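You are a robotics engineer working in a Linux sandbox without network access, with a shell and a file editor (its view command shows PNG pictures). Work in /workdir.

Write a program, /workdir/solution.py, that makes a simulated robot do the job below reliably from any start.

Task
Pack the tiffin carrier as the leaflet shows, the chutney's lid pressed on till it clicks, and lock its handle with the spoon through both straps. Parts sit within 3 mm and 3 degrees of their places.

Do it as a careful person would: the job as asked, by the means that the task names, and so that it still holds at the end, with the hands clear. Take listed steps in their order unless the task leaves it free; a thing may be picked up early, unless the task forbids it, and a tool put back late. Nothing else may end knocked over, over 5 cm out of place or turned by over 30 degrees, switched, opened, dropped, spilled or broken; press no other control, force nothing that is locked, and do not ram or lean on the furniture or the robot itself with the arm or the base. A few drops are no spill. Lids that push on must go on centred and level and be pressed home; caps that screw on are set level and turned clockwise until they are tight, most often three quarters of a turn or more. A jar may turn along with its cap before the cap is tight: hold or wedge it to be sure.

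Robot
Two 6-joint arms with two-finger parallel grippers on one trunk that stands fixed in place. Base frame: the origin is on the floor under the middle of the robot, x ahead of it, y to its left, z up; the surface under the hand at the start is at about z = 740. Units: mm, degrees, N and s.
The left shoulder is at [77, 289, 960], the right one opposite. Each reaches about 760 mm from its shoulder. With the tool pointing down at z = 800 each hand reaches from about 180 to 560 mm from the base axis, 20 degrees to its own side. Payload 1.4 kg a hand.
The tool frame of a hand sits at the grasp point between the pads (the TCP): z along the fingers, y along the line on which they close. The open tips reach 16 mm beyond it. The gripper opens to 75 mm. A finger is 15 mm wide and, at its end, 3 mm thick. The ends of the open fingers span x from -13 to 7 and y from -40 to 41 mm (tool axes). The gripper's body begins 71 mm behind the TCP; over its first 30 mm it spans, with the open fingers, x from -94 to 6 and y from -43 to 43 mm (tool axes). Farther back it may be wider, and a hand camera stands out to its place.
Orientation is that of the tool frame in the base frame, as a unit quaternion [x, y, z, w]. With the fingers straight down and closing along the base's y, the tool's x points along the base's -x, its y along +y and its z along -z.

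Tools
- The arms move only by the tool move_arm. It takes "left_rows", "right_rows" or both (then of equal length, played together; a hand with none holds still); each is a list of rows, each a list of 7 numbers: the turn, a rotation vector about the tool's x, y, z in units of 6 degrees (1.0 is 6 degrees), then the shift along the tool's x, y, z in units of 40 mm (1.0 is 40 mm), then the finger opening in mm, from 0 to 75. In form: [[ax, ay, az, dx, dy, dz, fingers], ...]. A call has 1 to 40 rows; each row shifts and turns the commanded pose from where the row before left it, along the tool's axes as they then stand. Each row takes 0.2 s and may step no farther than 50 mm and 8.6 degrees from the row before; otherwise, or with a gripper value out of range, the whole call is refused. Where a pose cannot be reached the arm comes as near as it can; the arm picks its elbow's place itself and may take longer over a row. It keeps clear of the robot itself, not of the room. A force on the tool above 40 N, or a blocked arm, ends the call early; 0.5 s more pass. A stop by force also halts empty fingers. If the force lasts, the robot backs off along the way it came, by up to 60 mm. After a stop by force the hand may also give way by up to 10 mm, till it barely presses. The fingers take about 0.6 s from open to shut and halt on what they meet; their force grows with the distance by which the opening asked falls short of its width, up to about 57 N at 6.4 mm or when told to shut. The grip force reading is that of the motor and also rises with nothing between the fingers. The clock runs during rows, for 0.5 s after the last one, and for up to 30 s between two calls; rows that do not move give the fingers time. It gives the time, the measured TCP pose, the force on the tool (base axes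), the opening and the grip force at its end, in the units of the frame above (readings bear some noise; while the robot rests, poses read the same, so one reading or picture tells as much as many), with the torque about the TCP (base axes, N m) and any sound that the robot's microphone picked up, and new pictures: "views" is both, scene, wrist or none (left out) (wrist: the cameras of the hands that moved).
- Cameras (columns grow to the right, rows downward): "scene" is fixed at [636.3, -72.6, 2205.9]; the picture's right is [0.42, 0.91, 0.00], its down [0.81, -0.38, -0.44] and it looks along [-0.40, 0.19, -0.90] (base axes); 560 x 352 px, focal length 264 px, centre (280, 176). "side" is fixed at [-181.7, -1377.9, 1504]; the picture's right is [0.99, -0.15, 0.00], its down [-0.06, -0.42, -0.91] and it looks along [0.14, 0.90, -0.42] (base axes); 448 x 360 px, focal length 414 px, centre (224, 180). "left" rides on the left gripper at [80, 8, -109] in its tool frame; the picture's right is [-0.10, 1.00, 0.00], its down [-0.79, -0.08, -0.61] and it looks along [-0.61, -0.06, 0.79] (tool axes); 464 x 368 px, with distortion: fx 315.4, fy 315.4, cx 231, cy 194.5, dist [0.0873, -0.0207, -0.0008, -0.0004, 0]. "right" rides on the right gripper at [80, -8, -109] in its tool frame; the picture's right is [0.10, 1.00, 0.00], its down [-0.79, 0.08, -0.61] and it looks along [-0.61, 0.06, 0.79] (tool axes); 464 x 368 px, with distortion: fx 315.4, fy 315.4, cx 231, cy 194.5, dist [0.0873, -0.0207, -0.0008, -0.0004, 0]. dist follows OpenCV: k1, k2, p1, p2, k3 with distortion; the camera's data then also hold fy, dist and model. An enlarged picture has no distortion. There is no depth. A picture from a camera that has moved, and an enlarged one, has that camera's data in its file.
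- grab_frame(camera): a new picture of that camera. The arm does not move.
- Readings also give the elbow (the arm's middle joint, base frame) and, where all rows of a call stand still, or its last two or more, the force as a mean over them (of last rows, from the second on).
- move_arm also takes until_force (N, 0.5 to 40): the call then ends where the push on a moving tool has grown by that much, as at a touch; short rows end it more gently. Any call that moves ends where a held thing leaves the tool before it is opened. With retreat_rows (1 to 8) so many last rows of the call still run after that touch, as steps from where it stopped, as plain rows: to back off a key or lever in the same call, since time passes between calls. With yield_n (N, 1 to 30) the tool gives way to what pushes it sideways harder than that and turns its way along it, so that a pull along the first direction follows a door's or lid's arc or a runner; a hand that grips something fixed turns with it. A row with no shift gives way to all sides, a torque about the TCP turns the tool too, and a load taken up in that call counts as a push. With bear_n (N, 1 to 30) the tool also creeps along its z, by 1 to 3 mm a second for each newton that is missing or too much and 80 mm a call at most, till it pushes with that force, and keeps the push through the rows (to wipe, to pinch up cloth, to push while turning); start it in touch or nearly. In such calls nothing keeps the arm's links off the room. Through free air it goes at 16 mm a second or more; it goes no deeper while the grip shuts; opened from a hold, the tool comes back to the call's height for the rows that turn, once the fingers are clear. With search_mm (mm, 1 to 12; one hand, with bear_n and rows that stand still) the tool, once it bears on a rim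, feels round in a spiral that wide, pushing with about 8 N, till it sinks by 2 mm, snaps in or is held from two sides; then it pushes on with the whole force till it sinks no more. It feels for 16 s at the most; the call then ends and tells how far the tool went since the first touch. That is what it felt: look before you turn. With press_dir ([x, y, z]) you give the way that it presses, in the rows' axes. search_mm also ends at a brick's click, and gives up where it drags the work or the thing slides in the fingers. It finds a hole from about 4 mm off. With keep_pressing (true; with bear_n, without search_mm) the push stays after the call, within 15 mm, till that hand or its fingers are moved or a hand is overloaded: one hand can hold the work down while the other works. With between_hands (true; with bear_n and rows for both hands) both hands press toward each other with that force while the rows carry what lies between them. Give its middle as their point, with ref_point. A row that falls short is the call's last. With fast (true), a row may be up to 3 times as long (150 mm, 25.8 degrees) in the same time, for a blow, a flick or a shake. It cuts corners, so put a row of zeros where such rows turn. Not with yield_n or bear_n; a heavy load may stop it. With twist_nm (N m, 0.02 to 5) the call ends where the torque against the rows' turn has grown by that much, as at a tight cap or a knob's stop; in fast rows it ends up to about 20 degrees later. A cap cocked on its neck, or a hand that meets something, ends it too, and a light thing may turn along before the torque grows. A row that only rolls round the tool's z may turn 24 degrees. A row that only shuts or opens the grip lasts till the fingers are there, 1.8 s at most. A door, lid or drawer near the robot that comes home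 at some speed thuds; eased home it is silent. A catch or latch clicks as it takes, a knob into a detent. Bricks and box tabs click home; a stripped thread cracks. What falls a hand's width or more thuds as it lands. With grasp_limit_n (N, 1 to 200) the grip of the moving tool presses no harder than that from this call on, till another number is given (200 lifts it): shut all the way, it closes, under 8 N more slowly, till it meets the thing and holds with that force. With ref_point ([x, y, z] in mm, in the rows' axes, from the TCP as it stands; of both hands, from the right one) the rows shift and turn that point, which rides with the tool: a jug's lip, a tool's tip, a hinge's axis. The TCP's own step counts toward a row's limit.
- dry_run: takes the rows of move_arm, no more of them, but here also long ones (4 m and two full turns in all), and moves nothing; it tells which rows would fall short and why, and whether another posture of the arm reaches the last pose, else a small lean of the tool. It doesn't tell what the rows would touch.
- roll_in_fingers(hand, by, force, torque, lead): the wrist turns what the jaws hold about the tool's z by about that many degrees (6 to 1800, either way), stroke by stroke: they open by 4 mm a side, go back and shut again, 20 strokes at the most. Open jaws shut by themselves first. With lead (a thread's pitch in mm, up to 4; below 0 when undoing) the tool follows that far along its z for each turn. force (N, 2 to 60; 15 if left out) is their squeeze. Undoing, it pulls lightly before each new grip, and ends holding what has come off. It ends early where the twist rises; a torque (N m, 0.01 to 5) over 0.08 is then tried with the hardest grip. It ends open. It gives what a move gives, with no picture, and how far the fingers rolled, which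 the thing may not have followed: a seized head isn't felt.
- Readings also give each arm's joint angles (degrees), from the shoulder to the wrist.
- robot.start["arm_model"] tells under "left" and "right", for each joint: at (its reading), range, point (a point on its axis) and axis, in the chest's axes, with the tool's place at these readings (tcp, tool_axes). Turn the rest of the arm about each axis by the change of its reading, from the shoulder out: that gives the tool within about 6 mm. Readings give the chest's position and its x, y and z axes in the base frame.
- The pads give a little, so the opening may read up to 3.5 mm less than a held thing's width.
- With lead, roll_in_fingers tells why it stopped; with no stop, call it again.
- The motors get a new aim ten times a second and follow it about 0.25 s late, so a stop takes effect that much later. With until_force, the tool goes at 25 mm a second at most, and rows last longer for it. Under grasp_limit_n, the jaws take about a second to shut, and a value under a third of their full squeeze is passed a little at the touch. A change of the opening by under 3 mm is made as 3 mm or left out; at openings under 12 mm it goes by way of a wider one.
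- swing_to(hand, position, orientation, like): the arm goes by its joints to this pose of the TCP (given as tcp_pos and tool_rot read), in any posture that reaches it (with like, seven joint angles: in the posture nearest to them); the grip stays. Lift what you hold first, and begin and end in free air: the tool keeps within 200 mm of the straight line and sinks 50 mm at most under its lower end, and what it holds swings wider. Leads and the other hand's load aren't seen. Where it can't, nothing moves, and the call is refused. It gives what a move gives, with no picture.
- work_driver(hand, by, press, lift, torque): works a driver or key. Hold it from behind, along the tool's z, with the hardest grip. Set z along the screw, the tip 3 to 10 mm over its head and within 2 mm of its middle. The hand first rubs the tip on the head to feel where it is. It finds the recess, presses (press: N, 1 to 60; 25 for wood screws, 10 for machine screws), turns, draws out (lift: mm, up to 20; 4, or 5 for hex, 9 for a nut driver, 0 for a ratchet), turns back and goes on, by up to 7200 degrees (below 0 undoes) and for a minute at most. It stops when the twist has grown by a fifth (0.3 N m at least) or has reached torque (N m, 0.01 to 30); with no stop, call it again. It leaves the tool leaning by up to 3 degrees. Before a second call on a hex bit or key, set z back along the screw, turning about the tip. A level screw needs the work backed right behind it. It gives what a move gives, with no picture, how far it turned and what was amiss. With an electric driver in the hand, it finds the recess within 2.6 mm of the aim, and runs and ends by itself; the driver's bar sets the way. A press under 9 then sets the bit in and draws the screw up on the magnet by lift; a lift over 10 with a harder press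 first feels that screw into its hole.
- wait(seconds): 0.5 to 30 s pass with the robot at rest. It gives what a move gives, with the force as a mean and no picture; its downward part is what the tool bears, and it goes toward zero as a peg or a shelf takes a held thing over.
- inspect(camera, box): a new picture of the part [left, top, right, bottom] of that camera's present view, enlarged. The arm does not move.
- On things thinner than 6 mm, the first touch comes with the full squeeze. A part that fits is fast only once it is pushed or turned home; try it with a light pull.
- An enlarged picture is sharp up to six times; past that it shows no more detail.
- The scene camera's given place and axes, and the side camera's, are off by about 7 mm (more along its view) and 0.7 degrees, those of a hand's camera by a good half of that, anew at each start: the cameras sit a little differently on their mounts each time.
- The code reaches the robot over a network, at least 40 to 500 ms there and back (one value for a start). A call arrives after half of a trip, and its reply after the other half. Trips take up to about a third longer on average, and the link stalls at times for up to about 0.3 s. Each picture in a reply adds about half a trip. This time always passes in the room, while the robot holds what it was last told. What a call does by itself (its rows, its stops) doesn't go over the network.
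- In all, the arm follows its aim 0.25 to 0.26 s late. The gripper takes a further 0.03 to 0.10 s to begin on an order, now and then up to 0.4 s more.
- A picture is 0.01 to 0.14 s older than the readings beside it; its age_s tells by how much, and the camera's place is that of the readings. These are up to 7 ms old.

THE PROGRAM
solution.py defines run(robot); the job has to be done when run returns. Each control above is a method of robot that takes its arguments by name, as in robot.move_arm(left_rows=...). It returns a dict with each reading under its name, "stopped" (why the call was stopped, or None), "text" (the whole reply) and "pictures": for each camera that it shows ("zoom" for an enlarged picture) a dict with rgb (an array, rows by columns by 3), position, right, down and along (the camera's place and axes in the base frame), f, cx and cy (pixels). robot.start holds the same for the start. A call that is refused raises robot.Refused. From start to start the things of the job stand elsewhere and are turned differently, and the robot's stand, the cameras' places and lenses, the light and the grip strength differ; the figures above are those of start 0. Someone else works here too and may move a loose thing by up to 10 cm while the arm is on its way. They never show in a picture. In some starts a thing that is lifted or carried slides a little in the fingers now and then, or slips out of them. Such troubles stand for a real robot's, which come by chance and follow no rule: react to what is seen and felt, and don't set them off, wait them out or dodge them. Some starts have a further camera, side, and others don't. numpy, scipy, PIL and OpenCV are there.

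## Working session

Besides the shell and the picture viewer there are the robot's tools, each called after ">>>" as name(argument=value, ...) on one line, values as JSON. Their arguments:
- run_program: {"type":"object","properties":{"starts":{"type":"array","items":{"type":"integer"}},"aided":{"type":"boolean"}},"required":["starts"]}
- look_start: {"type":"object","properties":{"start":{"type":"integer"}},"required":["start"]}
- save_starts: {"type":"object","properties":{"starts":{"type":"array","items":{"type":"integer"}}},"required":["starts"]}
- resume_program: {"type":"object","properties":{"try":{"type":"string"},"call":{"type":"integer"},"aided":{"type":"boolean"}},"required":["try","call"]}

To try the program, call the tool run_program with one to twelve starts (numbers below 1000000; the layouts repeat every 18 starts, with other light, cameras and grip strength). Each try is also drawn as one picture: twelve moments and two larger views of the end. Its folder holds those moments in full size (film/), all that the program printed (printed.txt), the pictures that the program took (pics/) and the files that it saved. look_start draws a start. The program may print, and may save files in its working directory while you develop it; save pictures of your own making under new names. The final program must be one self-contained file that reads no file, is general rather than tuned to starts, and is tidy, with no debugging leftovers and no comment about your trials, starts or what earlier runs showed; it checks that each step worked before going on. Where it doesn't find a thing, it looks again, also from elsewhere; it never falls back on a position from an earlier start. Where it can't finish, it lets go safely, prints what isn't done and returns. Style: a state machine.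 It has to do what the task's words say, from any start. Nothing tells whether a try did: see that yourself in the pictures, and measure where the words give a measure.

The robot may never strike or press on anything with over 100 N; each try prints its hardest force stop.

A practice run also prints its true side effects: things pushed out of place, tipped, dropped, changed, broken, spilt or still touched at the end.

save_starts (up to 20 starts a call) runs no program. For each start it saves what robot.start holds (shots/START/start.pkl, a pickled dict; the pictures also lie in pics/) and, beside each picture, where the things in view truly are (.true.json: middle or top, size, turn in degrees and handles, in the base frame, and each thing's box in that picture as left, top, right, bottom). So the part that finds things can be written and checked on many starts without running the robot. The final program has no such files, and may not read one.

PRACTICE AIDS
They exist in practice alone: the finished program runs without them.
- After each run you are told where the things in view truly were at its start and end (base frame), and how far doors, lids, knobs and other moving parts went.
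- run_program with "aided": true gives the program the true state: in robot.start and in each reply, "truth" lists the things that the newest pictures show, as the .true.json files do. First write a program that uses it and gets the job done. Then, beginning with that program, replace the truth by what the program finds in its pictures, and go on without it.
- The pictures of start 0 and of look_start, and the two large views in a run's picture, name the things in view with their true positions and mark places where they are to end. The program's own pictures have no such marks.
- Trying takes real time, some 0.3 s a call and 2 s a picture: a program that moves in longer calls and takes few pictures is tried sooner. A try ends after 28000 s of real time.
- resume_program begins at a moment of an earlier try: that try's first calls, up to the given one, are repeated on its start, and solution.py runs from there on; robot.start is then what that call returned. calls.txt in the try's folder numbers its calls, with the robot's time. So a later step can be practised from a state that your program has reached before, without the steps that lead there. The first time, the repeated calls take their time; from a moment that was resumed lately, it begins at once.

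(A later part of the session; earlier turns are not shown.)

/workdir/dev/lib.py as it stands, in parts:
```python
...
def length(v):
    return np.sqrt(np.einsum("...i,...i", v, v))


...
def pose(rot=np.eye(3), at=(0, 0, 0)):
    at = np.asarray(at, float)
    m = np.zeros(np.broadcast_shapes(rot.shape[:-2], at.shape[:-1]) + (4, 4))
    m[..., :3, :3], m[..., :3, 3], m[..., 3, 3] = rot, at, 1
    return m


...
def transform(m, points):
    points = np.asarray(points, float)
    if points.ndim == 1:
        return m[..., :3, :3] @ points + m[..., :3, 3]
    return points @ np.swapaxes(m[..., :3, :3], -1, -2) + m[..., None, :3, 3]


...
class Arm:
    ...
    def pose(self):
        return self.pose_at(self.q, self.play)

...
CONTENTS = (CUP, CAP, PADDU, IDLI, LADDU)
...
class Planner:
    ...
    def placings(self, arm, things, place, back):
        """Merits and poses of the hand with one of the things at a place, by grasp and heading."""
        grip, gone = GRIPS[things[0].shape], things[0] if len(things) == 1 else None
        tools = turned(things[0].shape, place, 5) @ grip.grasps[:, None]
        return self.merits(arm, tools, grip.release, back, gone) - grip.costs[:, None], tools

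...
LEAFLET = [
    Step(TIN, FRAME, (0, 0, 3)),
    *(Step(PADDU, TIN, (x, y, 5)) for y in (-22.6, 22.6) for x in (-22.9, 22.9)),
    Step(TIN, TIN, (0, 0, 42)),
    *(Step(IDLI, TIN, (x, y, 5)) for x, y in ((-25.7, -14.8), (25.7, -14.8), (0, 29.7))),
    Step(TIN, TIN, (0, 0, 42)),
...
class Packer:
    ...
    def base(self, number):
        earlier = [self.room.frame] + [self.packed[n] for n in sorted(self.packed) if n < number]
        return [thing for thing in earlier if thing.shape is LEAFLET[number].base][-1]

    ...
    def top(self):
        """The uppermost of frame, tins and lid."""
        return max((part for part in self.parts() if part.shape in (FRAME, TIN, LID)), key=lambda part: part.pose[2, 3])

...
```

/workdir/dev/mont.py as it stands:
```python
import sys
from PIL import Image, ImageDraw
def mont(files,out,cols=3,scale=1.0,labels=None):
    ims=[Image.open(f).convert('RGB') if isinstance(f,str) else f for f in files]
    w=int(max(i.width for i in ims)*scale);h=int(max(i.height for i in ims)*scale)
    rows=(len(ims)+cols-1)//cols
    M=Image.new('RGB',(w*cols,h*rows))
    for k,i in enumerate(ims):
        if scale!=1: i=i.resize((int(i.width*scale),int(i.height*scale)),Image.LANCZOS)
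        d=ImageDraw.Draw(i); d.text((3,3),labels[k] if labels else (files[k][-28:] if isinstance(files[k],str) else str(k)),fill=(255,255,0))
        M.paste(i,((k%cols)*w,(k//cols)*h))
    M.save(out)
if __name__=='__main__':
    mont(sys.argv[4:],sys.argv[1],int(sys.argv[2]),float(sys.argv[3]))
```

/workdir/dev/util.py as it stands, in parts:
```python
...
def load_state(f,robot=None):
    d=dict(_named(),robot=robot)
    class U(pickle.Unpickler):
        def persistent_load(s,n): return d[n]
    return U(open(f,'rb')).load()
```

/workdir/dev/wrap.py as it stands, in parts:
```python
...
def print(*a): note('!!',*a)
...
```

```bash
cd /workdir/dev && export OMP_NUM_THREADS=1 OPENBLAS_NUM_THREADS=1 && python3 acc.py 039; cat dv.py | head -80; cat util.py
```

```text
t1  2 paddu l   21 -15  -5 w36.6 41.5 g [ -1.8  -0.3 +11.4] set [-0.1 -0.1 +8.6] open [-1.1 +0.6 +0.3] res [-0.1 -0.0] rest [+1.1 -0.5] hand [+0.8 -0.9] 
t1  1 paddu r  136  25 -10 w36.3 42.2 g [ -0.2  +0.2 +10.4] set [+0.1 +0.5 +7.9] open [-0.2 -0.1 -0.1] res [+1.0 +0.5] rest [+1.1 +0.1] hand [-0.8 -0.8] 
t1  4 paddu l  -35  25 -10 w34.4 42.5 g [ +1.4  -0.5 +11.3] set [+0.1 -0.3 +7.2] open [+0.2 -0.3 +0.1] res [+1.3 +0.3] rest [+1.1 +0.9] hand [+0.4 +1.3] again
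t1  3 paddu r   20  30   5 w36.3 42.2 g [ +0.3  +0.8 +11.8] set [+0.4 +0.1 +7.4] open [+0.0 -0.0 +0.0] res [+1.5 -0.7] rest [+1.1 -0.8] hand [+0.8 -1.1] again
t1  1 paddu l   -9  -5  10 w34.7 41.9 g [-1.9 -1.8 +9.2] set [-0.2 -0.3 +9.0] open [+0.0 -0.0 +0.0] res [+2.2 +3.0] rest [+2.4 +3.3] hand [+1.9 +3.6] again
t1  1 paddu l   -9  -5  10 w36.0 42.2 g [ +2.8  -1.0 +14.8] set [-0.1 +0.0 +8.1] open [-0.6 +0.4 -0.4] res [+1.5 +0.3] rest [+2.2 -0.1] hand [+2.2 +0.3] again
t1  7 idli  l   31 -15   0 w44.3 48.4 g [ -0.8  -0.2 +11.5] set [+0.5 -0.1 +8.1] open [-0.1 -0.3 +0.1] res [+1.2 +0.5] rest [+0.8 +0.8] hand [+1.1 +0.3] 
t1  6 idli  r  -41 -15   4 w43.7 47.7 g [ -0.7  +0.2 +11.9] set [-0.1 +0.1 +7.6] open [-0.1 -0.0 -0.0] res [-1.0 -0.6] rest [-0.8 -0.6] hand [-0.2 -1.0] 
t1  8 idli  r   -4  35   0 w44.0 48.0 g [ -2.9  -0.8 +14.1] set [+0.3 -0.0 +8.1] open [+0.1 +0.2 -0.0] res [-0.8 +1.1] rest [-1.3 +0.9] hand [-1.3 +0.8] 
t1 10 chutn l   -4  19   0 w43.1 51.1 g [ -2.5  -0.3 +12.0] set [-0.3 +0.2 -0.4] open [+0.0 +0.0 +0.0] res [+1.0 +0.7] rest [+1.3 +0.5] hand [+1.3 +0.6] 
t1 12 laddu l -134  40   5 w31.6 36.6 g [ +0.6  -1.6 +12.7] set [+0.1 -0.3 +7.2] open [-0.1 +0.1 -0.0] res [+1.5 +1.0] rest [+1.6 +1.2] hand [-2.0 +0.3] 
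t1 11 laddu r  131  35  -5 w31.0 36.9 g [ -3.9  +0.6 +11.5] set [+0.0 -0.7 +7.7] open [-1.8 -1.6 +0.1] res [-0.6 -0.4] rest [+1.2 +1.9] hand [+0.6 -2.2] 
t2  1 paddu r  -22 -20   5 w36.5 42.6 g [ -1.5  +0.5 +11.7] set [ +2.6  +1.7 +11.3] open [-0.2 -0.1 -0.2] res [+2.6 +1.8] rest [+0.1 +0.2] hand [+0.1 +0.2] 
t2  1 paddu r  -11  -5  10 w35.3 42.2 g [ -2.1  -0.3 +11.4] set [+0.2 +0.4 +7.8] open [+0.3 +0.2 -0.1] res [+1.3 +1.2] rest [+0.7 +0.6] hand [+0.6 +0.8] again
t2  2 paddu l -131  25  10 w36.5 42.6 g [-5.4 +0.6 +9.4] set [-0.2 -0.9 +7.1] open [+1.9 -0.1 -0.0] res [+1.4 +2.1] rest [-0.3 +3.1] hand [-2.2 -2.3] 
t2  2 paddu l   18   0 -10 w36.5 42.6 g [ -3.1  +1.4 +11.8] set [+0.1 +0.2 +7.5] open [+0.0 -0.0 -0.0] res [+1.4 +0.7] rest [+1.3 +0.5] hand [+1.4 +0.1] again
t2  1 paddu r    8   0  10 w32.3 42.2 g [ -1.5  -1.3 +10.2] set [-0.2 -0.4 +8.5] open [+0.1 +0.1 +0.1] res [-0.1 +1.6] rest [+0.0 +1.9] hand [+0.3 +1.9] again
t2  3 paddu r   38  25  10 w36.5 42.2 g [ -0.3  +1.4 +10.5] set [+0.1 +0.2 +8.5] open [+0.2 +0.3 -1.7] res [+1.7 +0.3] rest [+1.5 -0.2] hand [+1.1 -1.0] 
t2  4 paddu r  -26  25 -10 w35.3 42.2 g [ -1.9  +1.3 +13.6] set [+0.4 +0.2 +8.2] open [-0.1 +0.7 -0.7] res [+0.7 -1.8] rest [+0.4 -2.7] hand [+1.5 -2.2] 
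t2  6 idli  r  -28 -15   4 w44.5 48.3 g [ -2.3  +0.5 +10.1] set [+0.5 +0.2 +7.8] open [-3.2 -1.8 -3.0] res [-2.8 -1.7] rest [-0.1 -0.1] hand [-0.0 -0.1] 
t2  6 idli  r  -22  -5   8 w41.8 47.9 g [ -0.9  +1.2 +10.0] set [+0.1 +0.5 +7.7] open [+0.0 -0.0 +0.0] res [+0.2 -0.5] rest [+0.1 -1.0] hand [+0.4 -0.9] again
t2  7 idli  r   89   5   4 w43.7 47.5 g [-2.5 +0.4 +9.7] set [-0.3 +0.3 +8.4] open [+0.5 +0.4 +0.8] res [-0.4 +1.7] rest [-0.6 +1.1] hand [+1.0 +0.6] 
t2  8 idli  r    8  35   0 w41.4 47.5 g [ -2.8  +2.9 +14.6] set [-0.6 -0.3 +8.0] open [+1.4 +1.1 +0.7] res [+0.2 -3.9] rest [-0.6 -4.7] hand [-1.2 -4.6] 
t2  8 idli  r    8  30   0 w42.2 47.9 g [ -1.8  +1.9 +12.8] set [-0.1 +0.3 +7.9] open [-0.0 -0.1 -0.0] res [-0.5 -1.8] rest [-0.3 -2.0] hand [-0.6 -1.9] again
t2 10 chutn l    8  20   0 w43.3 51.3 g [ -2.3  +0.1 +12.8] set [+0.9 +0.3 -1.7] open [+0.1 -0.1 +0.2] res [+1.8 +1.6] rest [+0.8 +1.5] hand [+1.0 +1.3] 
t2 10 chutn r    8  26   0 w43.3 51.3 g [ -2.2  +1.4 +14.0] set [-0.4 -0.2 -1.6] open [-0.0 -0.0 +0.0] res [-2.1 -1.9] rest [-1.7 -1.7] hand [-2.0 -1.4] again
t2 10 chutn r    9  21   0 w42.9 50.9 g [ -1.7  +0.4 +13.4] set [+0.7 +0.4 -0.9] open [+0.3 -0.0 -0.1] res [+0.3 +0.2] rest [-0.6 -0.2] hand [-0.7 -0.1] again
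t2 11 laddu r  -32   5   5 w30.8 36.9 g [ -1.1  +0.3 +10.6] set [-0.0 -0.4 +7.9] open [+0.0 +0.1 +0.0] res [+0.2 -1.3] rest [+0.2 -0.9] hand [+0.7 -0.7] 
t2 12 laddu r   43   0  -5 w31.2 36.5 g [-3.0 +0.5 +9.7] set [+0.2 -0.5 +8.0] open [+0.3 +0.2 -0.3] res [+0.1 +0.1] rest [-0.3 +0.4] hand [+0.0 +0.5] 
t5  1 paddu r   -6   0  10 w32.2 42.1 g [ -2.1  -0.1 +10.1] set [-0.2 +0.2 +7.9] open [-1.0 -0.5 -1.7] res [+0.0 -0.0] rest [+1.2 +0.3] hand [+1.2 +0.4] 
t5  2 paddu r   23  -5 -10 w32.4 42.4 g [ -1.2  -0.4 +10.4] set [+0.0 +0.3 +7.6] open [-1.3 -0.8 -1.0] res [+1.2 +0.2] rest [+2.6 +0.7] hand [+2.7 -0.3] 
t5  3 paddu r   43  25  10 w36.1 42.1 g [ -0.7  +0.5 +11.4] set [+0.1 +0.4 +7.9] open [+0.3 +0.2 -0.0] res [+1.3 -0.7] rest [+0.9 -1.3] hand [-0.2 -1.5] 
t6  1 paddu r   -1   5  10 w32.9 41.9 g [-2.1 -0.4 +9.6] set [+1.0 +0.8 +8.7] open [-0.2 -0.1 +0.1] res [+2.3 +0.7] rest [+1.4 +0.0] hand [+1.4 +0.0] 
t6  2 paddu l -126  25  10 w34.4 42.5 g [ +1.0  -1.9 +11.7] set [+0.4 -0.2 +8.0] open [-0.1 +0.1 -0.0] res [+1.9 -0.2] rest [+1.6 -0.1] hand [-0.9 +1.4] 
t6  1 paddu l   15  -5  10 w36.3 42.2 g [ -2.1  -0.2 +10.4] set [-0.1 +0.0 +7.0] open [-0.1 +0.1 -0.1] res [-1.1 -0.7] rest [-1.0 -0.8] hand [-1.2 -0.5] again
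t6  2 paddu l   30  -5 -10 w32.9 41.9 g [-2.3 -0.7 +9.7] set [+0.1 +0.0 +8.1] open [+0.2 -0.1 +0.2] res [+0.0 +0.4] rest [-0.2 +0.4] hand [+0.1 +0.5] again
t6  3 paddu r   50  25  10 w34.7 41.5 g [ +1.2  -0.7 +10.8] set [-0.4 -0.1 +8.4] open [-1.2 -1.0 -3.5] res [+3.1 +5.1] rest [+4.6 +6.2] hand [+7.7 +0.4] 
t6  3 paddu r   40  45   6 w36.0 41.9 g [ -0.7  -0.7 +12.7] set [-0.5 -0.1 +8.1] open [+0.7 +1.4 +1.1] res [-1.5 +4.6] rest [-1.8 +3.3] hand [+0.8 +3.7] again
t6  3 paddu r   50  25  10 w34.4 42.2 g [ -1.9  +0.5 +12.8] set [+0.8 +1.2 +9.1] open [-0.3 -0.2 -0.3] res [+0.6 +0.3] rest [+0.1 -0.7] hand [-0.5 -0.5] again
t6  4 paddu l  -15  25 -10 w34.4 42.5 g [ -2.2  -0.2 +11.7] set [-0.1 +0.6 +7.2] open [+0.1 +0.1 -0.0] res [-1.0 +0.3] rest [-1.0 -0.4] hand [-0.9 -0.6] 
t6  6 idli  l  -55  10  -4 w41.9 47.7 g [+0.5 -0.2 +9.6] set [+0.3 -0.2 +8.1] open [+0.1 +0.0 +0.6] res [+1.9 -0.6] rest [+1.4 -0.5] hand [+1.2 +0.9] 
t6  7 idli  l   61 -10   4 w43.1 48.0 g [-3.0 -0.1 +7.8] set [+0.6 +0.0 +7.6] open [-0.0 +0.0 -0.0] res [+0.7 -0.6] rest [+0.0 -0.6] hand [-0.5 -0.3] 
t6  8 idli  r   19  35   0 w42.8 47.7 g [ -1.8  +1.5 +13.9] set [-0.4 -0.0 +8.5] open [+0.0 -0.0 +0.0] res [+0.1 -2.6] rest [+0.5 -2.5] hand [-0.3 -2.6] 
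t6  8 idli  l   20  30   0 w44.3 48.0 g [ -1.2  +0.7 +11.1] set [+0.3 -0.1 +8.4] open [+0.0 -0.0 +0.0] res [+0.2 -0.2] rest [-0.1 -0.1] hand [-0.2 -0.1] again
t6 10 chutn l   20  20   0 w43.1 51.1 g [ -1.7  -0.1 +13.4] set [+0.5 +0.1 -0.7] open [-0.0 -0.0 +0.0] res [+0.6 +0.4] rest [+0.2 +0.3] hand [+0.3 +0.2] 
t6 11 laddu r   -5   5  15 w30.7 36.6 g [ -2.2  -0.6 +11.3] set [+0.4 -0.0 +8.4] open [+0.0 +0.0 +0.0] res [+1.5 +1.0] rest [+1.2 +1.0] hand [+1.1 +1.1] 
t6 12 laddu l -115  40   0 w31.0 36.0 g [ +0.7  -1.2 +10.6] set [-0.3 +0.2 +7.6] open [-0.3 -0.6 +0.3] res [+0.8 -0.8] rest [+1.4 -0.3] hand [-0.3 +1.4] 
[+0.2 +0.1 -0.1 -0.0 +0.6 +0.2 +0.5 +0.2 +0.4 -0.1] [+0.5 +0.4 +0.7 +0.5 +1.2 +1.6 +1.2 +1.7 +1.5 +1.5]
import sys,pickle,glob,os,time; sys.path.insert(0,'/workdir/dev')
import lib; from lib import *
from mont import mont
from PIL import Image
np.set_printoptions(suppress=True,linewidth=170,precision=2)
class Rb: pass
def arms_of(s=0,cal=None):
    r=Rb(); r.start=pickle.load(open(f'/workdir/shots/{s}/start.pkl','rb'))
    arms=[Arm(r,h) for h in('left','right')]
    if cal:
        for a,c in zip(arms,pickle.load(open(cal,'rb'))): a.offsets,a.base_error,a.flex,a.mount=c
    return arms
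def load(run,cal=None):
    d=glob.glob(f'/workdir/runs/{run}*')[0];s=int(d.split('start')[1])
    cal=cal or next((f for f in(d+'/cal.pkl',f'/workdir/dev/cal{s}.pkl') if os.path.exists(f)),None)
    arms=arms_of(s%18,cal);V=[]
    for e in pickle.load(open(d+'/log.pkl','rb')):
        v=View.__new__(View);v.__dict__.update(e);v.arm=arms[v.side=='right'];V.append(v)
    return arms,V
def show(ims,cols=4,scale=1,out='/workdir/dev/m1.png',labels=None,gamma=1):
    ims=[getattr(i,'rgb',i) for i in ims];h=max(i.shape[0] for i in ims);w=max(i.shape[1] for i in ims)
    ims=[np.pad(i if i.ndim==3 else np.dstack([i]*3),((0,h-i.shape[0]),(0,w-i.shape[1]),(0,0))) for i in ims]
    mont([Image.fromarray(np.uint8(255*(np.clip(i,0,255)/255)**gamma)) for i in ims],out,cols,scale,labels or [str(i) for i in range(len(ims))])
def draw(v,pts,k=2,col=(255,0,0),im=None,line=False):
    im=cv2.resize(v.rgb,None,fx=k,fy=k,interpolation=cv2.INTER_CUBIC) if im is None else im
    u=np.round(((v.project(np.asarray(pts,float))+.5)*k-.5)*16).astype(np.int32)
    if line: cv2.polylines(im,[u],False,col,1,cv2.LINE_AA,4)
    else:
        for p in u: cv2.circle(im,tuple(map(int,p)),10,col,-1,cv2.LINE_AA,4)
    return im
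def rect(v,T,xr,yr,res=.2,step=10,gamma=.6):
    """warp onto plane z=0 of pose T, x to the right, y up; with grid ticks"""
    xs=np.arange(xr[0],xr[1],res);ys=np.arange(yr[1],yr[0],-res);X,Y=np.meshgrid(xs,ys)
    u=v.project(transform(T,np.c_[X.ravel(),Y.ravel(),0*X.ravel()])).reshape(*X.shape,2).astype(np.float32)
    im=cv2.remap(v.rgb,u,None,cv2.INTER_CUBIC);im=np.uint8(255*(im/255)**gamma);o=im.copy()
    for x in range(int(np.ceil(xr[0]/step))*step,int(xr[1]),step):
        c=int(round((x-xr[0])/res));cv2.line(o,(c,0),(c,9999),(255,0,0),1);cv2.putText(im,str(x),(c+1,im.shape[0]-3),0,.35,(255,255,0));cv2.putText(o,str(x),(c+1,im.shape[0]-3),0,.35,(255,255,0))
    for y in range(int(np.ceil(yr[0]/step))*step,int(yr[1]),step):
        c=int(round((yr[1]-y)/res));cv2.line(o,(0,c),(9999,c),(255,0,0),1);cv2.putText(im,str(y),(0,c-1),0,.35,(255,255,0));cv2.putText(o,str(y),(0,c-1),0,.35,(255,255,0))
    return cv2.addWeighted(im,.75,o,.25,0)
def plane(x,y,at=(0,0,0)): return pose(np.array([x,y,np.cross(x,y)]).T,at)
def overlay(v,shape,T,k=1.5,others=(),im=None,col=(255,0,0)):
    p,_=shape.outline(transform(inverse(T),v.pose[:3,3]));p=transform(T,p)
    return draw(v,p[in_sight([Thing(shape,T),*others],p,v.pose[:3,3])],k,col,im)
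def say(f,n=''): print(n,f.pose[:3,3],to_rotvec(f.pose[:3,:3]@turn(EZ,-heading_of(f.pose[:3,0])))[:2],round(heading_of(f.pose[:3,0]),2),'sup %.2f seen %.2f'%(f.support,f.seen),f.doubt)
import json
SURV={0:'011_start0',7:'011_start7',**{s:f'012_start{s}' for s in(3,4,8,11,13,17)}}
def truth(s):
    seen={}
    for f in glob.glob(f'/workdir/shots/{s%18}/pics/*.true.json'):
        for t in json.load(open(f))['things']: seen[tuple(t['centre'])]=t
    K=dict(frame=FRAME,tin=TIN,lid=LID,dumpling=PADDU,idli=IDLI,laddu=LADDU,cup=CUP,handle=HANDLE)
    return [Thing(K[t['name'].split()[-1]],upright(np.array(t['centre'])-[0,0,t['size'][2]/2],t['yaw'])) for t in seen.values()]
SH={s.name:s for s in COLOURS}
def things_of(s): return [Thing(SH[n],p) for n,p in pickle.load(open(f'/workdir/dev/things{s}.pkl','rb'))]
exec(open('/workdir/dev/util.py').read())
def scene(s):
    arms=arms_of(s%18);room=Room(arms);load_scene(arms,room,s)
    for a in arms: a.q=PARKED.copy()
    return arms,room
def hpr(T):
    h,r,p=Rotation.from_matrix(T[:3,:3]@FINGERS_DOWN).as_euler('ZXY',degrees=True);return [round(h),round(-p),round(r)]
def rundir(run): return glob.glob(f'/workdir/runs/{run}*')[0]
def fits(run): return pickle.load(open(rundir(run)+'/fits.pkl','rb'))
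ALLSH={s.name:s for s in vars(lib).values() if isinstance(s,Shape)}
def shape_of(f): return ALLSH[f['shape']]
def refit_log(f,V,shape=None,guess=None,spread=None):
    vs=[V[n] for n in f['views']]
    for v in vs:
        if 'screening' not in v.__dict__: v.screening=[STAND]+[Thing(Hand(w),h) for w,h in getattr(v,'scr',[])]
    g=f['guess'] if guess is None else guess
    r=Fit(shape or shape_of(f),g,vs,f['spread'] if spread is None else spread,[Thing(ALLSH[s],p) for s,p in f['others'] if s in ALLSH],f['axes']);r.d=twist_between(g,r.pose);return r
import pickle, os
PARK=np.array([-25,-10,90,60,90,0.])
LOG=[];KEPT=[]
def calibrated(robot,s):
    arms=[Arm(robot,h) for h in('left','right')]
    for a,c in zip(arms,pickle.load(open(f'/workdir/dev/cal{s}.pkl','rb'))): a.offsets,a.base_error,a.flex,a.mount=c
    return arms
def keep(v,tag,**kw):
    LOG.append(dict({k:x for k,x in v.__dict__.items() if k not in('arm','screening')},side=v.arm.side,tag=tag,**kw));KEPT.append(v);return v
def save():
    for e,v in zip(LOG,KEPT): e['scr']=[(t.shape.opening,t.pose) for t in v.screening[2:]];e['pose']=v.pose;e['hand']=v.hand
    pickle.dump(LOG,open('log.pkl','wb'))
def zoom(a,p,r,tag,**kw):
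    cam=a.pose@a.mount;l=transform(inverse(cam),np.array(p,float));f=l[:2]/l[2];r2=f@f
    u=315.4*f*(1+.0873*r2-.0207*r2*r2)+[231,194.5];h=max(31,315.4*r/l[2])*np.array([1.26,1])
    return keep(a.look(np.r_[np.maximum(u-h,0),np.minimum(u+h,[464,368])]),tag,**kw)
def viewq(a,target,eye,zmin=950,n=30000,seed=0):
    rng=np.random.default_rng(seed);target=np.array(target,float)
    E=eye+rng.normal(size=(n,3))*rng.uniform(0,80,(n,1));d=unit(target-E)
    l=unit(np.c_[rng.uniform(-.4,.4,n),rng.uniform(-.42,-.25,n),np.ones(n)])
    def basis(z,x): x=unit(x-z*(x*z).sum(-1,keepdims=True));return np.stack([x,np.cross(z,x),z],-1)
    T=pose(basis(d,rng.normal(size=(n,3)))@basis(l,EX).swapaxes(1,2),E)@inverse(a.mount)
    q=a.chain.backward(T);ok=(a.chain.margin(q)>8)&(transform(T,[[0,0,16],[-94,0,-71],[100,0,-109],[-44,0,-200]])[:,:,2].min(1)>zmin)
    i=np.argmin(np.where(ok,length(E-eye)+.2*np.nan_to_num(np.abs(q-a.q).max(1)),1e9));return a.joints_for(T[i])
def safe_swing(a,q,zmin=940):
    for via in ([],[np.r_[(q[0]+a.q[0])/2,-10,80,50,90,(q[5]+a.q[5])/2]]):
        z=a.chain.forward(joint_path([a.q,*via,q],4))[:,2,3]
        if z.min()>=min(zmin,z[0],z[-1])-1: break
    a.swing(*via,q);a.robot.wait(seconds=.5)
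def load_scene(arms,room,s):
    d=pickle.load(open(f'/workdir/dev/scene{s}.pkl','rb'));SH={x.name:x for x in COLOURS}
    for a,c in zip(arms,d['arms']): a.__dict__.update(c)
    room.things=[Thing(SH[n],p) for n,p in d['things']];room.bare=(np.vstack([d['bare'][0]]+[t.pose[:3,3] for t in room.things if t.shape.soft]),np.r_[d['bare'][1],[32 for t in room.things if t.shape.soft]]);room.frame=room.things[0];room.floor=TABLE_Z
    room.fixtures[1:]=[Thing(Shape('leaflet',boxes=d['leaf'][0]),d['leaf'][1]),Thing(NEIGHBOURS,shift(0,max(t.skin[:,1].max() for t in room.things),TABLE_Z))]
def _named():
    g=globals();return {n:o for n,o in g.items() if isinstance(o,(Shape,Thing)) or isinstance(o,type) and o.__module__==Shape.__module__}
def dump_state(obj,f,robot):
    ids={id(o):n for n,o in _named().items()};ids[id(robot)]='robot'
    class Pk(pickle.Pickler):
        def persistent_id(s,o): return ids.get(id(o))
    with open(f,'wb') as h: Pk(h).dump(obj)
def load_state(f,robot=None):
    d=dict(_named(),robot=robot)
    class U(pickle.Unpickler):
        def persistent_load(s,n): return d[n]
    return U(open(f,'rb')).load()
```

```bash
cd /workdir && ls runs/039_start1 | head -30; sed -n 1,5p runs/039_start1/calls.txt; tail -3 runs/039_start1/calls.txt; du -sh runs; df -h . | tail -1; cat shots/1/pics/*scene.true.json | head -c 1500
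```

```text
calls.pkl
calls.txt
film
film.png
fits.pkl
log.pkl
pics
printed.txt
solution.py
state0000_survey.pkl
state0103_choose.pkl
state0103_fetch.pkl
state0103_orient.pkl
state0124_sight.pkl
state0127_bring.pkl
state0133_recover.pkl
state0134_sight.pkl
state0136_bring.pkl
state0139_lower.pkl
state0171_release.pkl
state0182_check.pkl
state0182_choose.pkl
state0186_choose.pkl
state0187_fetch.pkl
state0208_sight.pkl
state0210_bring.pkl
state0213_lower.pkl
state0221_release.pkl
state0228_check.pkl
state0228_choose.pkl
1 3.4 s move_arm
2 6.7 s move_arm
3 10.0 s move_arm
4 10.0 s grab_frame
5 14.5 s move_arm
1283 2496.1 s move_arm
1284 2504.7 s move_arm
1285 2505.7 s move_arm
4.1G	runs
/dev/vda        252G  5.6G   76G   7% /
{"time_s": 0.0, "things": [{"name": "carrier frame", "centre": [403.0, 57.0, 824.0], "size": [130.0, 130.0, 168.0], "yaw": -94.0, "tilt": 0, "foot_top_z": [740.0, 908.0], "box": [369, 148, 403, 193]}, {"name": "tiffin tin", "centre": [276.0, 221.0, 763.0], "size": [120.0, 120.0, 47.0], "yaw": 93.0, "tilt": 0, "foot_top_z": [740.0, 787.0], "box": [328, 154, 354, 179]}, {"name": "tiffin tin", "centre": [285.0, 391.0, 763.0], "size": [120.0, 120.0, 47.0], "yaw": 83.0, "tilt": 0, "foot_top_z": [740.0, 787.0], "box": [309, 135, 334, 153]}, {"name": "tiffin tin", "centre": [464.0, 420.0, 763.0], "size": [120.0, 120.0, 47.0], "yaw": -94.0, "tilt": 0, "foot_top_z": [740.0, 787.0], "box": [334, 118, 358, 139]}, {"name": "shallow tiffin lid", "centre": [511.0, 246.0, 748.0], "size": [120.0, 120.0, 17.0], "yaw": 90.0, "tilt": 0, "foot_top_z": [740.0, 757.0], "box": [362, 139, 387, 157]}, {"name": "fried paddu dumpling", "centre": [330.0, -106.0, 757.0], "size": [40.0, 38.0, 26.0], "yaw": -128.0, "tilt": 0, "foot_top_z": [744.0, 770.0], "box": [391, 207, 401, 216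]}, {"name": "fried paddu dumpling", "centre": [401.0, -85.0, 757.0], "size": [40.0, 38.0, 26.0], "yaw": -98.0, "tilt": 0, "foot_top_z": [744.0, 770.0]}, {"name": "fried paddu dumpling", "centre": [279.0, -180.0, 757.0], "size": [40.0, 38.0, 26.0], "yaw": 64.0, "tilt": 0, "foot_top_z": [744.0, 770.0]}, {"name": "fried paddu dumpling", "centre": [436.0, -346.0, 753.0], "size": [40.0, 38.0, 26.0], "yaw": 21.0, "tilt": 0, "foot_top_
```

```bash
cd /workdir && cat runs/039_start1/printed.txt | head -20; ls runs/039_start1 | grep -v state; cat > dev/rep.py <<'E'
"""rep.py RUN: repeatability of checks: each content's place relative to its tin / frame over successive checks"""
from dv import *
np.set_printoptions(precision=1,sign='+',floatmode='fixed')
dev=[]
for d in sorted(sum((glob.glob(f'/workdir/runs/{r}*') for r in sys.argv[1:]),[])):
    fs=sorted(glob.glob(d+'/state*'),key=lambda f:(int(os.path.basename(f)[5:9]),os.path.getmtime(f)));H={}
    for f,g in zip(fs,fs[1:]):
        if not f.endswith('check.pkl'): continue
        p,_=load_state(g)
        for n,t in p.packed.items():
            if t.shape in CONTENTS:
                e=t.pose[:3,3]-transform(pose(p.room.frame.pose[:3,:3],p.base(n).pose[:3,3]),LEAFLET[n].offset)
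            else: e=(t.pose-p.room.frame.pose)[:3,3]
            h=H.setdefault((n,p.placings[n],t.shape.name[:5]),[])
            if not h or length(h[-1]-e)>.03 and (t.shape not in CONTENTS or LEAFLET[p.number].shape in CONTENTS and t.pose[2,3]>p.top().pose[2,3]): h.append(e)
    for k,h in sorted(H.items()):
        print(d[-2:],*k,*h)
        if len(h)>1: dev+=list((h-np.mean(h,0))*np.sqrt(len(h)/(len(h)-1)))
print(np.std(dev,0))
E
cd dev; export OMP_NUM_THREADS=1 OPENBLAS_NUM_THREADS=1; python3 rep.py 039
```

```text
calls.pkl
calls.txt
film
film.png
fits.pkl
log.pkl
pics
printed.txt
solution.py
trace.txt
t1 0 1 tin [+1.0 -0.6 +3.9] [+1.2 -0.3 +3.9] [+1.0 +0.1 +3.9] [+0.8 -0.4 +3.9] [+1.3 -0.2 +3.9] [+0.3 +0.9 +3.9] [-0.3 +0.9 +3.9] [-0.0 +1.7 +3.9] [+0.5 +1.2 +3.9] [-0.3 +1.2 +3.9] [+0.2 +0.9 +3.9] [+0.3 +1.0 +3.9] [+0.2 +1.3 +3.9] [+0.3 +1.7 +3.9] [+0.4 +1.4 +3.9] [+0.6 +1.5 +3.9] [+0.6 +1.8 +3.9] [+1.2 +2.1 +3.9] [+0.7 +2.3 +3.9] [+0.4 +2.6 +3.9]
t1 1 1 paddu [+0.5 +0.4 +0.3] [+1.0 +0.3 +0.4]
t1 1 3 paddu [+1.6 -0.1 -0.8]
t1 2 1 paddu [-0.7 +0.1 +0.3] [-0.1 -0.4 +0.3] [-0.0 -0.3 +0.7] [-0.4 +0.8 +0.3] [+0.0 -0.4 +0.2] [+0.3 -0.5 -0.3]
t1 3 2 paddu [+0.9 -0.6 -0.3] [+0.9 -1.0 -0.3] [+1.4 -0.8 -0.9]
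t1 4 2 paddu [+0.9 +0.5 +0.1] [+0.4 -0.0 -0.5] [+0.9 -0.2 -0.3] [+1.2 -0.3 -1.2]
t1 5 1 tin [ +0.3  +1.6 +45.7] [ +0.8  +1.1 +45.7] [ +0.0  +1.0 +45.7] [ +0.5  +0.8 +45.7] [ +0.6  +0.9 +45.7] [ +0.5  +1.2 +45.7] [ +0.6  +1.5 +45.7] [ +0.8  +1.3 +45.7] [ +0.9  +1.4 +45.7] [ +1.0  +1.7 +45.7] [ +1.5  +2.0 +45.7] [ +1.1  +2.1 +45.7] [ +0.7  +2.5 +45.7]
t1 6 1 idli [-1.0 -1.1 +0.2] [-1.1 -1.0 -0.4]
t1 7 1 idli [+0.8 -0.1 +0.4] [+0.4 +0.4 -0.6] [+0.3 +0.6 -0.3]
t1 8 1 idli [-1.1 +0.7 -0.9]
t1 9 1 tin [ +0.8  -0.8 +87.5] [ +0.8  -0.5 +87.5] [ +0.8  -0.1 +87.5] [ +1.0  -0.4 +87.5] [ +1.1  -0.3 +87.5] [ +1.2  +0.0 +87.6] [ +1.7  +0.3 +87.6] [ +1.3  +0.5 +87.5] [ +0.9  +0.8 +87.5]
t1 10 1 chutn [+0.6 +0.9 -1.2] [+0.2 +0.5 -1.2] [+0.5 +0.4 -1.5] [-0.9 +0.8 -1.8] [-0.6 +0.4 -1.9]
t1 11 1 laddu [-1.1 -0.3 -0.7] [-1.3 -0.4 -1.2] [-1.1 -0.4 -1.1]
t1 12 1 laddu [+1.1 +1.1 -0.6] [+1.3 +1.3 -0.7] [+1.1 +0.9 -1.0] [+1.1 +0.9 -1.0]
t1 13 1 chutn [+0.1 -0.1 +1.6] [+0.0 +0.3 +0.5]
t1 14 1 lid [  +1.0   +0.3 +130.6] [  +0.6   +0.4 +130.6] [  +0.2   +0.7 +130.6]
t1 15 1 handl [  +0.2   +0.8 +147.3] [  -0.2   +1.1 +147.3]
t1 16 1 spoon [  -0.6   -1.0 +150.5]
t2 0 2 tin [+0.4 -0.9 +3.5] [+1.2 -0.8 +3.5] [+1.1 -0.9 +3.5] [+0.8 -0.8 +3.5] [+0.0 +0.7 +3.5] [+0.4 +0.4 +3.5] [+0.2 +0.2 +3.5] [+0.3 +0.7 +3.5] [+1.2 +1.1 +3.5] [+0.8 +0.7 +3.5] [+0.9 +0.4 +3.5] [+1.3 +0.8 +3.5] [+1.1 +0.7 +3.5] [+0.7 +0.7 +3.5] [+0.8 +0.2 +3.5] [+0.8 -0.0 +3.5] [+0.4 +0.2 +3.5] [+0.4 +0.2 +3.5] [+0.9 +0.1 +3.5] [+1.4 +0.4 +3.5] [+0.5 -0.1 +3.5] [+0.7 +0.7 +3.5] [+1.7 -0.0 +3.5] [+0.8 -0.8 +3.5] [+0.4 -1.0 +3.3]
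t2 1 2 paddu [+0.7 +1.6 -0.0] [+0.8 +2.3 +0.5]
t2 1 3 paddu [-0.3 +1.4 +0.0] [+0.2 +1.6 -0.1] [-0.0 +1.4 +0.6]
t2 2 2 paddu [+1.3 +0.4 +0.9] [+0.9 +0.9 +0.4] [+0.9 +1.1 +0.1] [+1.3 +0.9 +0.4]
t2 3 1 paddu [+1.6 +0.2 -0.1] [+1.6 +0.1 -0.2]
t2 4 1 paddu [+0.5 -2.1 -0.2]
t2 5 1 tin [ +0.8  -0.7 +45.4] [ +0.5  -1.2 +45.4] [ +0.6  -1.4 +45.4] [ +0.9  -1.1 +45.4] [ +0.7  -1.1 +45.4] [ +0.3  -1.2 +45.4] [ +0.4  -1.7 +45.4] [ +0.4  -1.9 +45.4] [ +0.0  -1.7 +45.4] [ +0.1  -1.7 +45.4] [ +0.5  -1.8 +45.4] [ +1.0  -1.5 +45.4] [ +0.2  -2.0 +45.4] [ +0.3  -1.2 +45.4] [ +1.3  -1.9 +45.4] [ +0.4  -2.7 +45.4] [ -0.0  -2.9 +45.2]
t2 6 2 idli [-0.0 +0.2 -0.7] [-0.3 +0.0 +0.3] [+0.0 -0.1 -0.6] [+0.5 +0.2 +0.3]
t2 7 1 idli [-0.9 +2.3 +0.4] [-0.4 +2.2 -0.8] [-1.0 +2.4 +0.3]
t2 8 2 idli [-0.6 -1.2 +0.1]
t2 9 1 tin [ +0.2  -1.2 +86.8] [ +0.1  -1.5 +86.8] [ -0.3  -1.3 +86.8] [ -0.2  -1.2 +86.8] [ +0.3  -1.4 +86.8] [ +0.7  -1.0 +86.8] [ -0.1  -1.5 +86.8] [ +0.0  -0.7 +86.8] [ +1.0  -1.5 +86.8] [ +0.2  -2.3 +86.8] [ -0.3  -2.4 +86.6]
t2 10 3 chutn [+0.4 +0.8 -1.2] [+0.2 +1.4 -0.9] [-0.1 +1.0 -0.9] [+1.2 +1.6 -1.6] [+1.4 +1.8 -0.6]
t2 11 1 laddu [+0.1 -0.6 -0.2] [-0.2 -0.9 +0.0] [+0.3 -0.9 -0.9] [+0.5 -1.3 +0.5]
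t2 12 1 laddu [-0.2 +0.6 -0.1] [+0.4 +0.5 -0.9] [+0.5 +0.2 +0.2]
t2 13 1 chutn [-0.1 -0.1 +1.4] [-0.2 -0.6 +0.2]
t2 14 1 lid [  -0.1   -1.2 +129.1] [  -0.9   -2.0 +129.1] [  -1.4   -2.1 +128.9]
t2 15 1 handl [  +0.2   -1.1 +147.3] [  -0.2   -1.2 +147.1]
t2 16 1 spoon [  -0.2   -0.1 +149.6]
t5 0 1 tin [+1.2 +0.6 +3.0] [+1.3 +0.3 +3.0] [+0.9 -0.8 +3.0] [+0.9 -0.9 +3.0]
t5 1 1 paddu [-0.6 -0.2 -0.9] [-0.4 -0.1 -0.3] [-0.2 -0.0 -0.8]
t5 2 1 paddu [+0.8 +0.7 -0.1] [+0.5 +0.7 -0.4]
t5 3 1 paddu [+0.8 -0.3 -0.5]
t6 0 1 tin [-0.3 +0.5 +3.2] [+0.1 +0.8 +3.2] [-0.4 +0.7 +3.2] [+0.5 +0.7 +3.2] [-0.2 +0.5 +3.2] [-0.7 +1.6 +3.2] [-0.1 +0.6 +3.5] [+0.2 +1.0 +3.5] [+0.2 +1.0 +3.5] [+0.5 +1.6 +3.5] [-0.1 +1.2 +3.5] [+0.8 +0.9 +3.5] [+0.3 +1.9 +3.5] [+0.2 +0.9 +3.5] [+0.5 +1.6 +3.5] [+0.3 +1.1 +3.5] [+0.2 +1.4 +3.5] [+0.1 +1.4 +3.5] [+0.5 +1.5 +3.5] [+0.3 +1.3 +3.5] [+0.6 +1.4 +3.5] [+0.9 +2.0 +3.5] [+0.1 +1.9 +3.5] [+0.9 +1.5 +3.2]
t6 1 1 paddu [+2.2 +0.3 +0.2]
t6 1 2 paddu [-1.4 -1.0 -0.4] [-0.6 +0.5 -0.5] [-0.7 -0.2 +0.2] [-0.5 +0.4 -0.8] [-0.7 +0.5 -0.4] [-0.7 +0.5 -0.6]
t6 2 1 paddu [+2.2 -0.6 +0.4]
t6 2 2 paddu [+0.2 +0.1 -0.6] [+0.3 -0.4 +0.0] [+0.4 -0.0 -0.9] [+0.2 +0.4 -0.4] [+0.1 +0.4 -0.6]
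t6 3 4 paddu [+0.4 -0.2 -0.6] [+0.4 -0.3 -1.2]
t6 4 1 paddu [-1.1 -0.2 -1.0]
t6 5 1 tin [ +1.9  +0.5 +44.8] [ +1.4  +0.0 +44.8] [ +2.2  -0.3 +44.8] [ +1.7  +0.7 +44.8] [ +1.6  -0.2 +44.8] [ +1.9  +0.4 +44.8] [ +1.7  -0.1 +44.8] [ +1.6  +0.2 +44.8] [ +1.5  +0.3 +44.8] [ +1.9  +0.4 +44.8] [ +1.8  +0.1 +44.8] [ +2.0  +0.3 +44.8] [ +2.3  +0.8 +44.8] [ +1.5  +0.7 +44.8] [ +2.4  +0.3 +44.6]
t6 6 1 idli [+1.2 -0.7 -0.7] [+0.3 -1.0 -0.7] [+0.1 -1.6 -0.4] [+1.0 -0.8 -0.8]
t6 7 1 idli [-0.5 -0.4 -0.3] [+0.4 -1.0 -0.2] [+0.0 -0.1 -0.6]
t6 8 2 idli [-0.6 -0.1 -0.9]
t6 9 1 tin [ +2.3  -0.3 +87.2] [ +2.1  -0.8 +87.2] [ +2.0  -0.5 +87.2] [ +1.9  -0.5 +87.2] [ +2.2  -0.4 +87.2] [ +2.1  -0.6 +87.2] [ +2.4  -0.5 +87.2] [ +2.7  +0.1 +87.2] [ +1.8  -0.0 +87.2] [ +2.7  -0.4 +87.0]
t6 10 1 chutn [-0.4 +0.8 -1.5] [-0.4 +0.6 -1.4] [-0.2 +0.3 -1.2] [-0.9 -0.2 -1.3] [-1.0 -1.9 -1.5] [-1.0 -1.9 -1.4]
t6 11 1 laddu [+0.5 +1.3 -0.9] [+0.5 +1.0 -0.5] [+0.4 +0.9 -0.8] [+0.4 +1.2 -0.8] [+0.4 +1.0 -0.8]
t6 12 1 laddu [-0.2 -0.5 -0.3] [-0.2 -0.7 -0.8] [-0.2 -0.4 -0.9] [-0.2 -0.4 -0.7]
t6 13 2 chutn [+0.1 +0.4 +1.3] [-0.0 +0.2 +0.2]
t6 14 1 lid [  +0.8   -1.0 +130.1] [  -0.1   -1.1 +130.1] [  +0.8   -1.5 +129.9]
t6 15 1 handl [  +0.7   -0.2 +147.2] [  +1.6   -0.6 +147.0]
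t6 16 1 spoon [  -1.6   -0.1 +150.0]
[+0.4 +0.5 +0.3]
```

```bash
cd /workdir && for s in 1 2 6; do grep -- ' -- ' runs/039_start$s/trace.txt | awk '{if(n!="")  {c[n]+=$4-t; k[n]+=$1-m; z[n]++}; n=$3;t=$4;m=$1} END{for(i in c) printf "%s n%d cpu%d calls%d; ", i,z[i],c[i],k[i]; print "total", t, m}'; done; sed -n '/^316 /q;p' runs/039_start1/trace.txt | tail -32 | cut -c1-150
```

```text
orient n1 cpu0 calls0; survey n1 cpu39 calls103; press n1 cpu0 calls15; check n20 cpu74 calls81; lower n20 cpu43 calls375; choose n42 cpu41 calls390; thread n1 cpu8 calls60; release n19 cpu2 calls126; bring n22 cpu8 calls65; recover n3 cpu0 calls13; sight n22 cpu10 calls51; search n1 cpu5 calls6; total 231 1285
orient n1 cpu0 calls0; survey n1 cpu40 calls105; press n1 cpu1 calls21; check n25 cpu95 calls103; lower n24 cpu67 calls450; choose n54 cpu47 calls460; thread n1 cpu8 calls48; release n24 cpu1 calls159; bring n25 cpu10 calls71; recover n3 cpu0 calls17; sight n25 cpu12 calls55; search n2 cpu11 calls12; total 293 1501
orient n1 cpu0 calls0; survey n1 cpu38 calls102; press n1 cpu1 calls21; check n24 cpu91 calls96; lower n26 cpu55 calls494; choose n53 cpu52 calls522; thread n1 cpu10 calls82; release n26 cpu1 calls167; bring n28 cpu12 calls85; recover n2 cpu0 calls7; sight n25 cpu16 calls57; search n1 cpu5 calls6; total 282 1639
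281 F48 tin [79] [402.4 54.9 743.1] d [-0.3 -1.2 0.2 0 0 -0.] sup 0.95 seen 0.68 [0.1 0.3 0.3 0 0 0.]
281 F49 frame [78, 79] [401.7 56 739.] d [0.5 -0.7 0 0 0 -0.5] sup 0.84 seen 0.65 [0.1 0.1 0 0 0 0.1]
281 F50 frame [78, 79] [401.8 55.9 739.] d [0.6 -0.8 0 0 0 -0.4] sup 0.84 seen 0.65 [0.1 0.1 0 0 0 0.1]
281 F51 paddu [78, 79] [382.6 81.2 748.2] d [1.4 -0.2 0.3 0 0 -0.] sup 1.00 seen 1.42 [0.1 0.1 0.2 0 0 0.]
281 F52 paddu [78, 79] [378.1 34.8 748.2] d [0.2 -0.1 0 0 0 -0.] sup 0.99 seen 1.66 [0.1 0.1 0.2 0 0 0.]
281 == PLACED [-0.5 1 0.3] t0.0 
281 -- choose 69
283 == MOVE 4 paddu l -30,25,-10 -35,25,-10 m-2.8 
284 fingers l (51,) 50.5 0.0
286 F53 paddu [80] [329.4 -108.1 743.9] d [0.1 -1.8 1.2 0 0 0.] sup 0.98 seen 1.00 [0.4 0.4 0.5 0 0 0.]
288 settle 0.2 l [319.1 -96.5 794.7] [0 -0.1 0.1 -0.2 -0.1 -0.] F [-0.7 0.8 0.2]
289 F54 paddu [81] [329.1 -107.7 744.7] d [-0.3 0.4 0.8 0 0 0.] sup 1.00 seen 1.00 [0.4 0.4 0.4 0 0 0.]
293 settle 0.8 l [321.9 -100 780.8] [0.4 -0.3 0.6 -0.1 -0.2 0.] F [1.5 -1.7 -0.7]
294 settle 0.8 l [324.8 -103.3 766.9] [-0.3 0.3 0.6 0.1 0 0.1] F [-2.7 4 1.9]
295 fingers l (31, 2) 36.0 2.1
297 settle 0.4 l [318.8 -96.4 804.5] [0.2 0.3 -0.2 0 -0.1 0.] F [2.1 -3.8 -1.3]
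298 settle 1.1 l [312 -87.9 828.7] [0.9 0.1 -0.7 0.2 0 -0.1] F [2 -4.2 -1.7]
300 F55 paddu [82] [315.2 -90.9 806.3] d [-1.9 1.2 0.7 0 0 0.] sup 1.00 seen 0.64 [0.4 0.1 0.6 0 0 0.]
300 -- sight 72
302 F56 tin [83] [404.1 55.2 743.] d [1.4 -0.8 0.1 0 0 0.] sup 0.86 seen 0.61 [0.2 0.1 0.3 0 0 0.]
302 F57 frame [83] [401.3 56 739.] d [-1.9 0.8 0 0 0 0.8] sup 0.91 seen 0.16 [0.2 0.1 0 0 0 0.2]
302 -- bring 72
305 F58 paddu [84] [423.3 31 811.2] d [-0.4 0.3 0 0 0 0.] sup 0.95 seen 0.66 [0.2 0.1 0.3 0 0 0.]
305 -- lower 72
306 F59 tin [85] [403.2 55.9 743.1] d [-0.9 0.6 0.1 0 0 0.] sup 0.97 seen 0.37 [0.2 0.1 0.2 0 0 0.]
306 F60 frame [85] [400.7 56.3 739.2] d [0.4 -0.3 0 0 0 0.3] sup 0.88 seen 0.11 [0.2 0.1 0 0 0 0.3]
311 F61 tin [86] [403.8 56.5 744.1] d [0.6 0.6 1 0 0 0.] sup 0.89 seen 0.62 [0.2 0.3 0.3 0 0 0.]
311 F62 tin [87] [404.3 56.7 743.9] d [1.1 0.8 0.8 0 0 0.] sup 0.99 seen 0.72 [0.3 0.2 0.4 0 0 0.]
311 F63 frame [86, 87] [401.7 56.2 739.2] d [1.3 -0.4 0 0 0 -0.1] sup 0.87 seen 0.84 [0.1 0.1 0 0 0 0.1]
311 F64 paddu [86, 87] [421.9 31.4 812.3] d [-1.7 0.6 1.1 -1.2 0.1 -0.1] sup 0.96 seen 1.06 [0.2 0.3 0.2 1.2 1 1.4]
312 settle 0.7 l [421.4 35.5 825.9] [0.2 -0.6 0.1 -0.1 -0.1 -0.2] F [0.5 -0.4 1.1]
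313 settle 0.3 l [421.5 35.1 809.9] [0 -0.2 0 -0.2 -0.1 0.] F [0.6 1.4 1.8]
```

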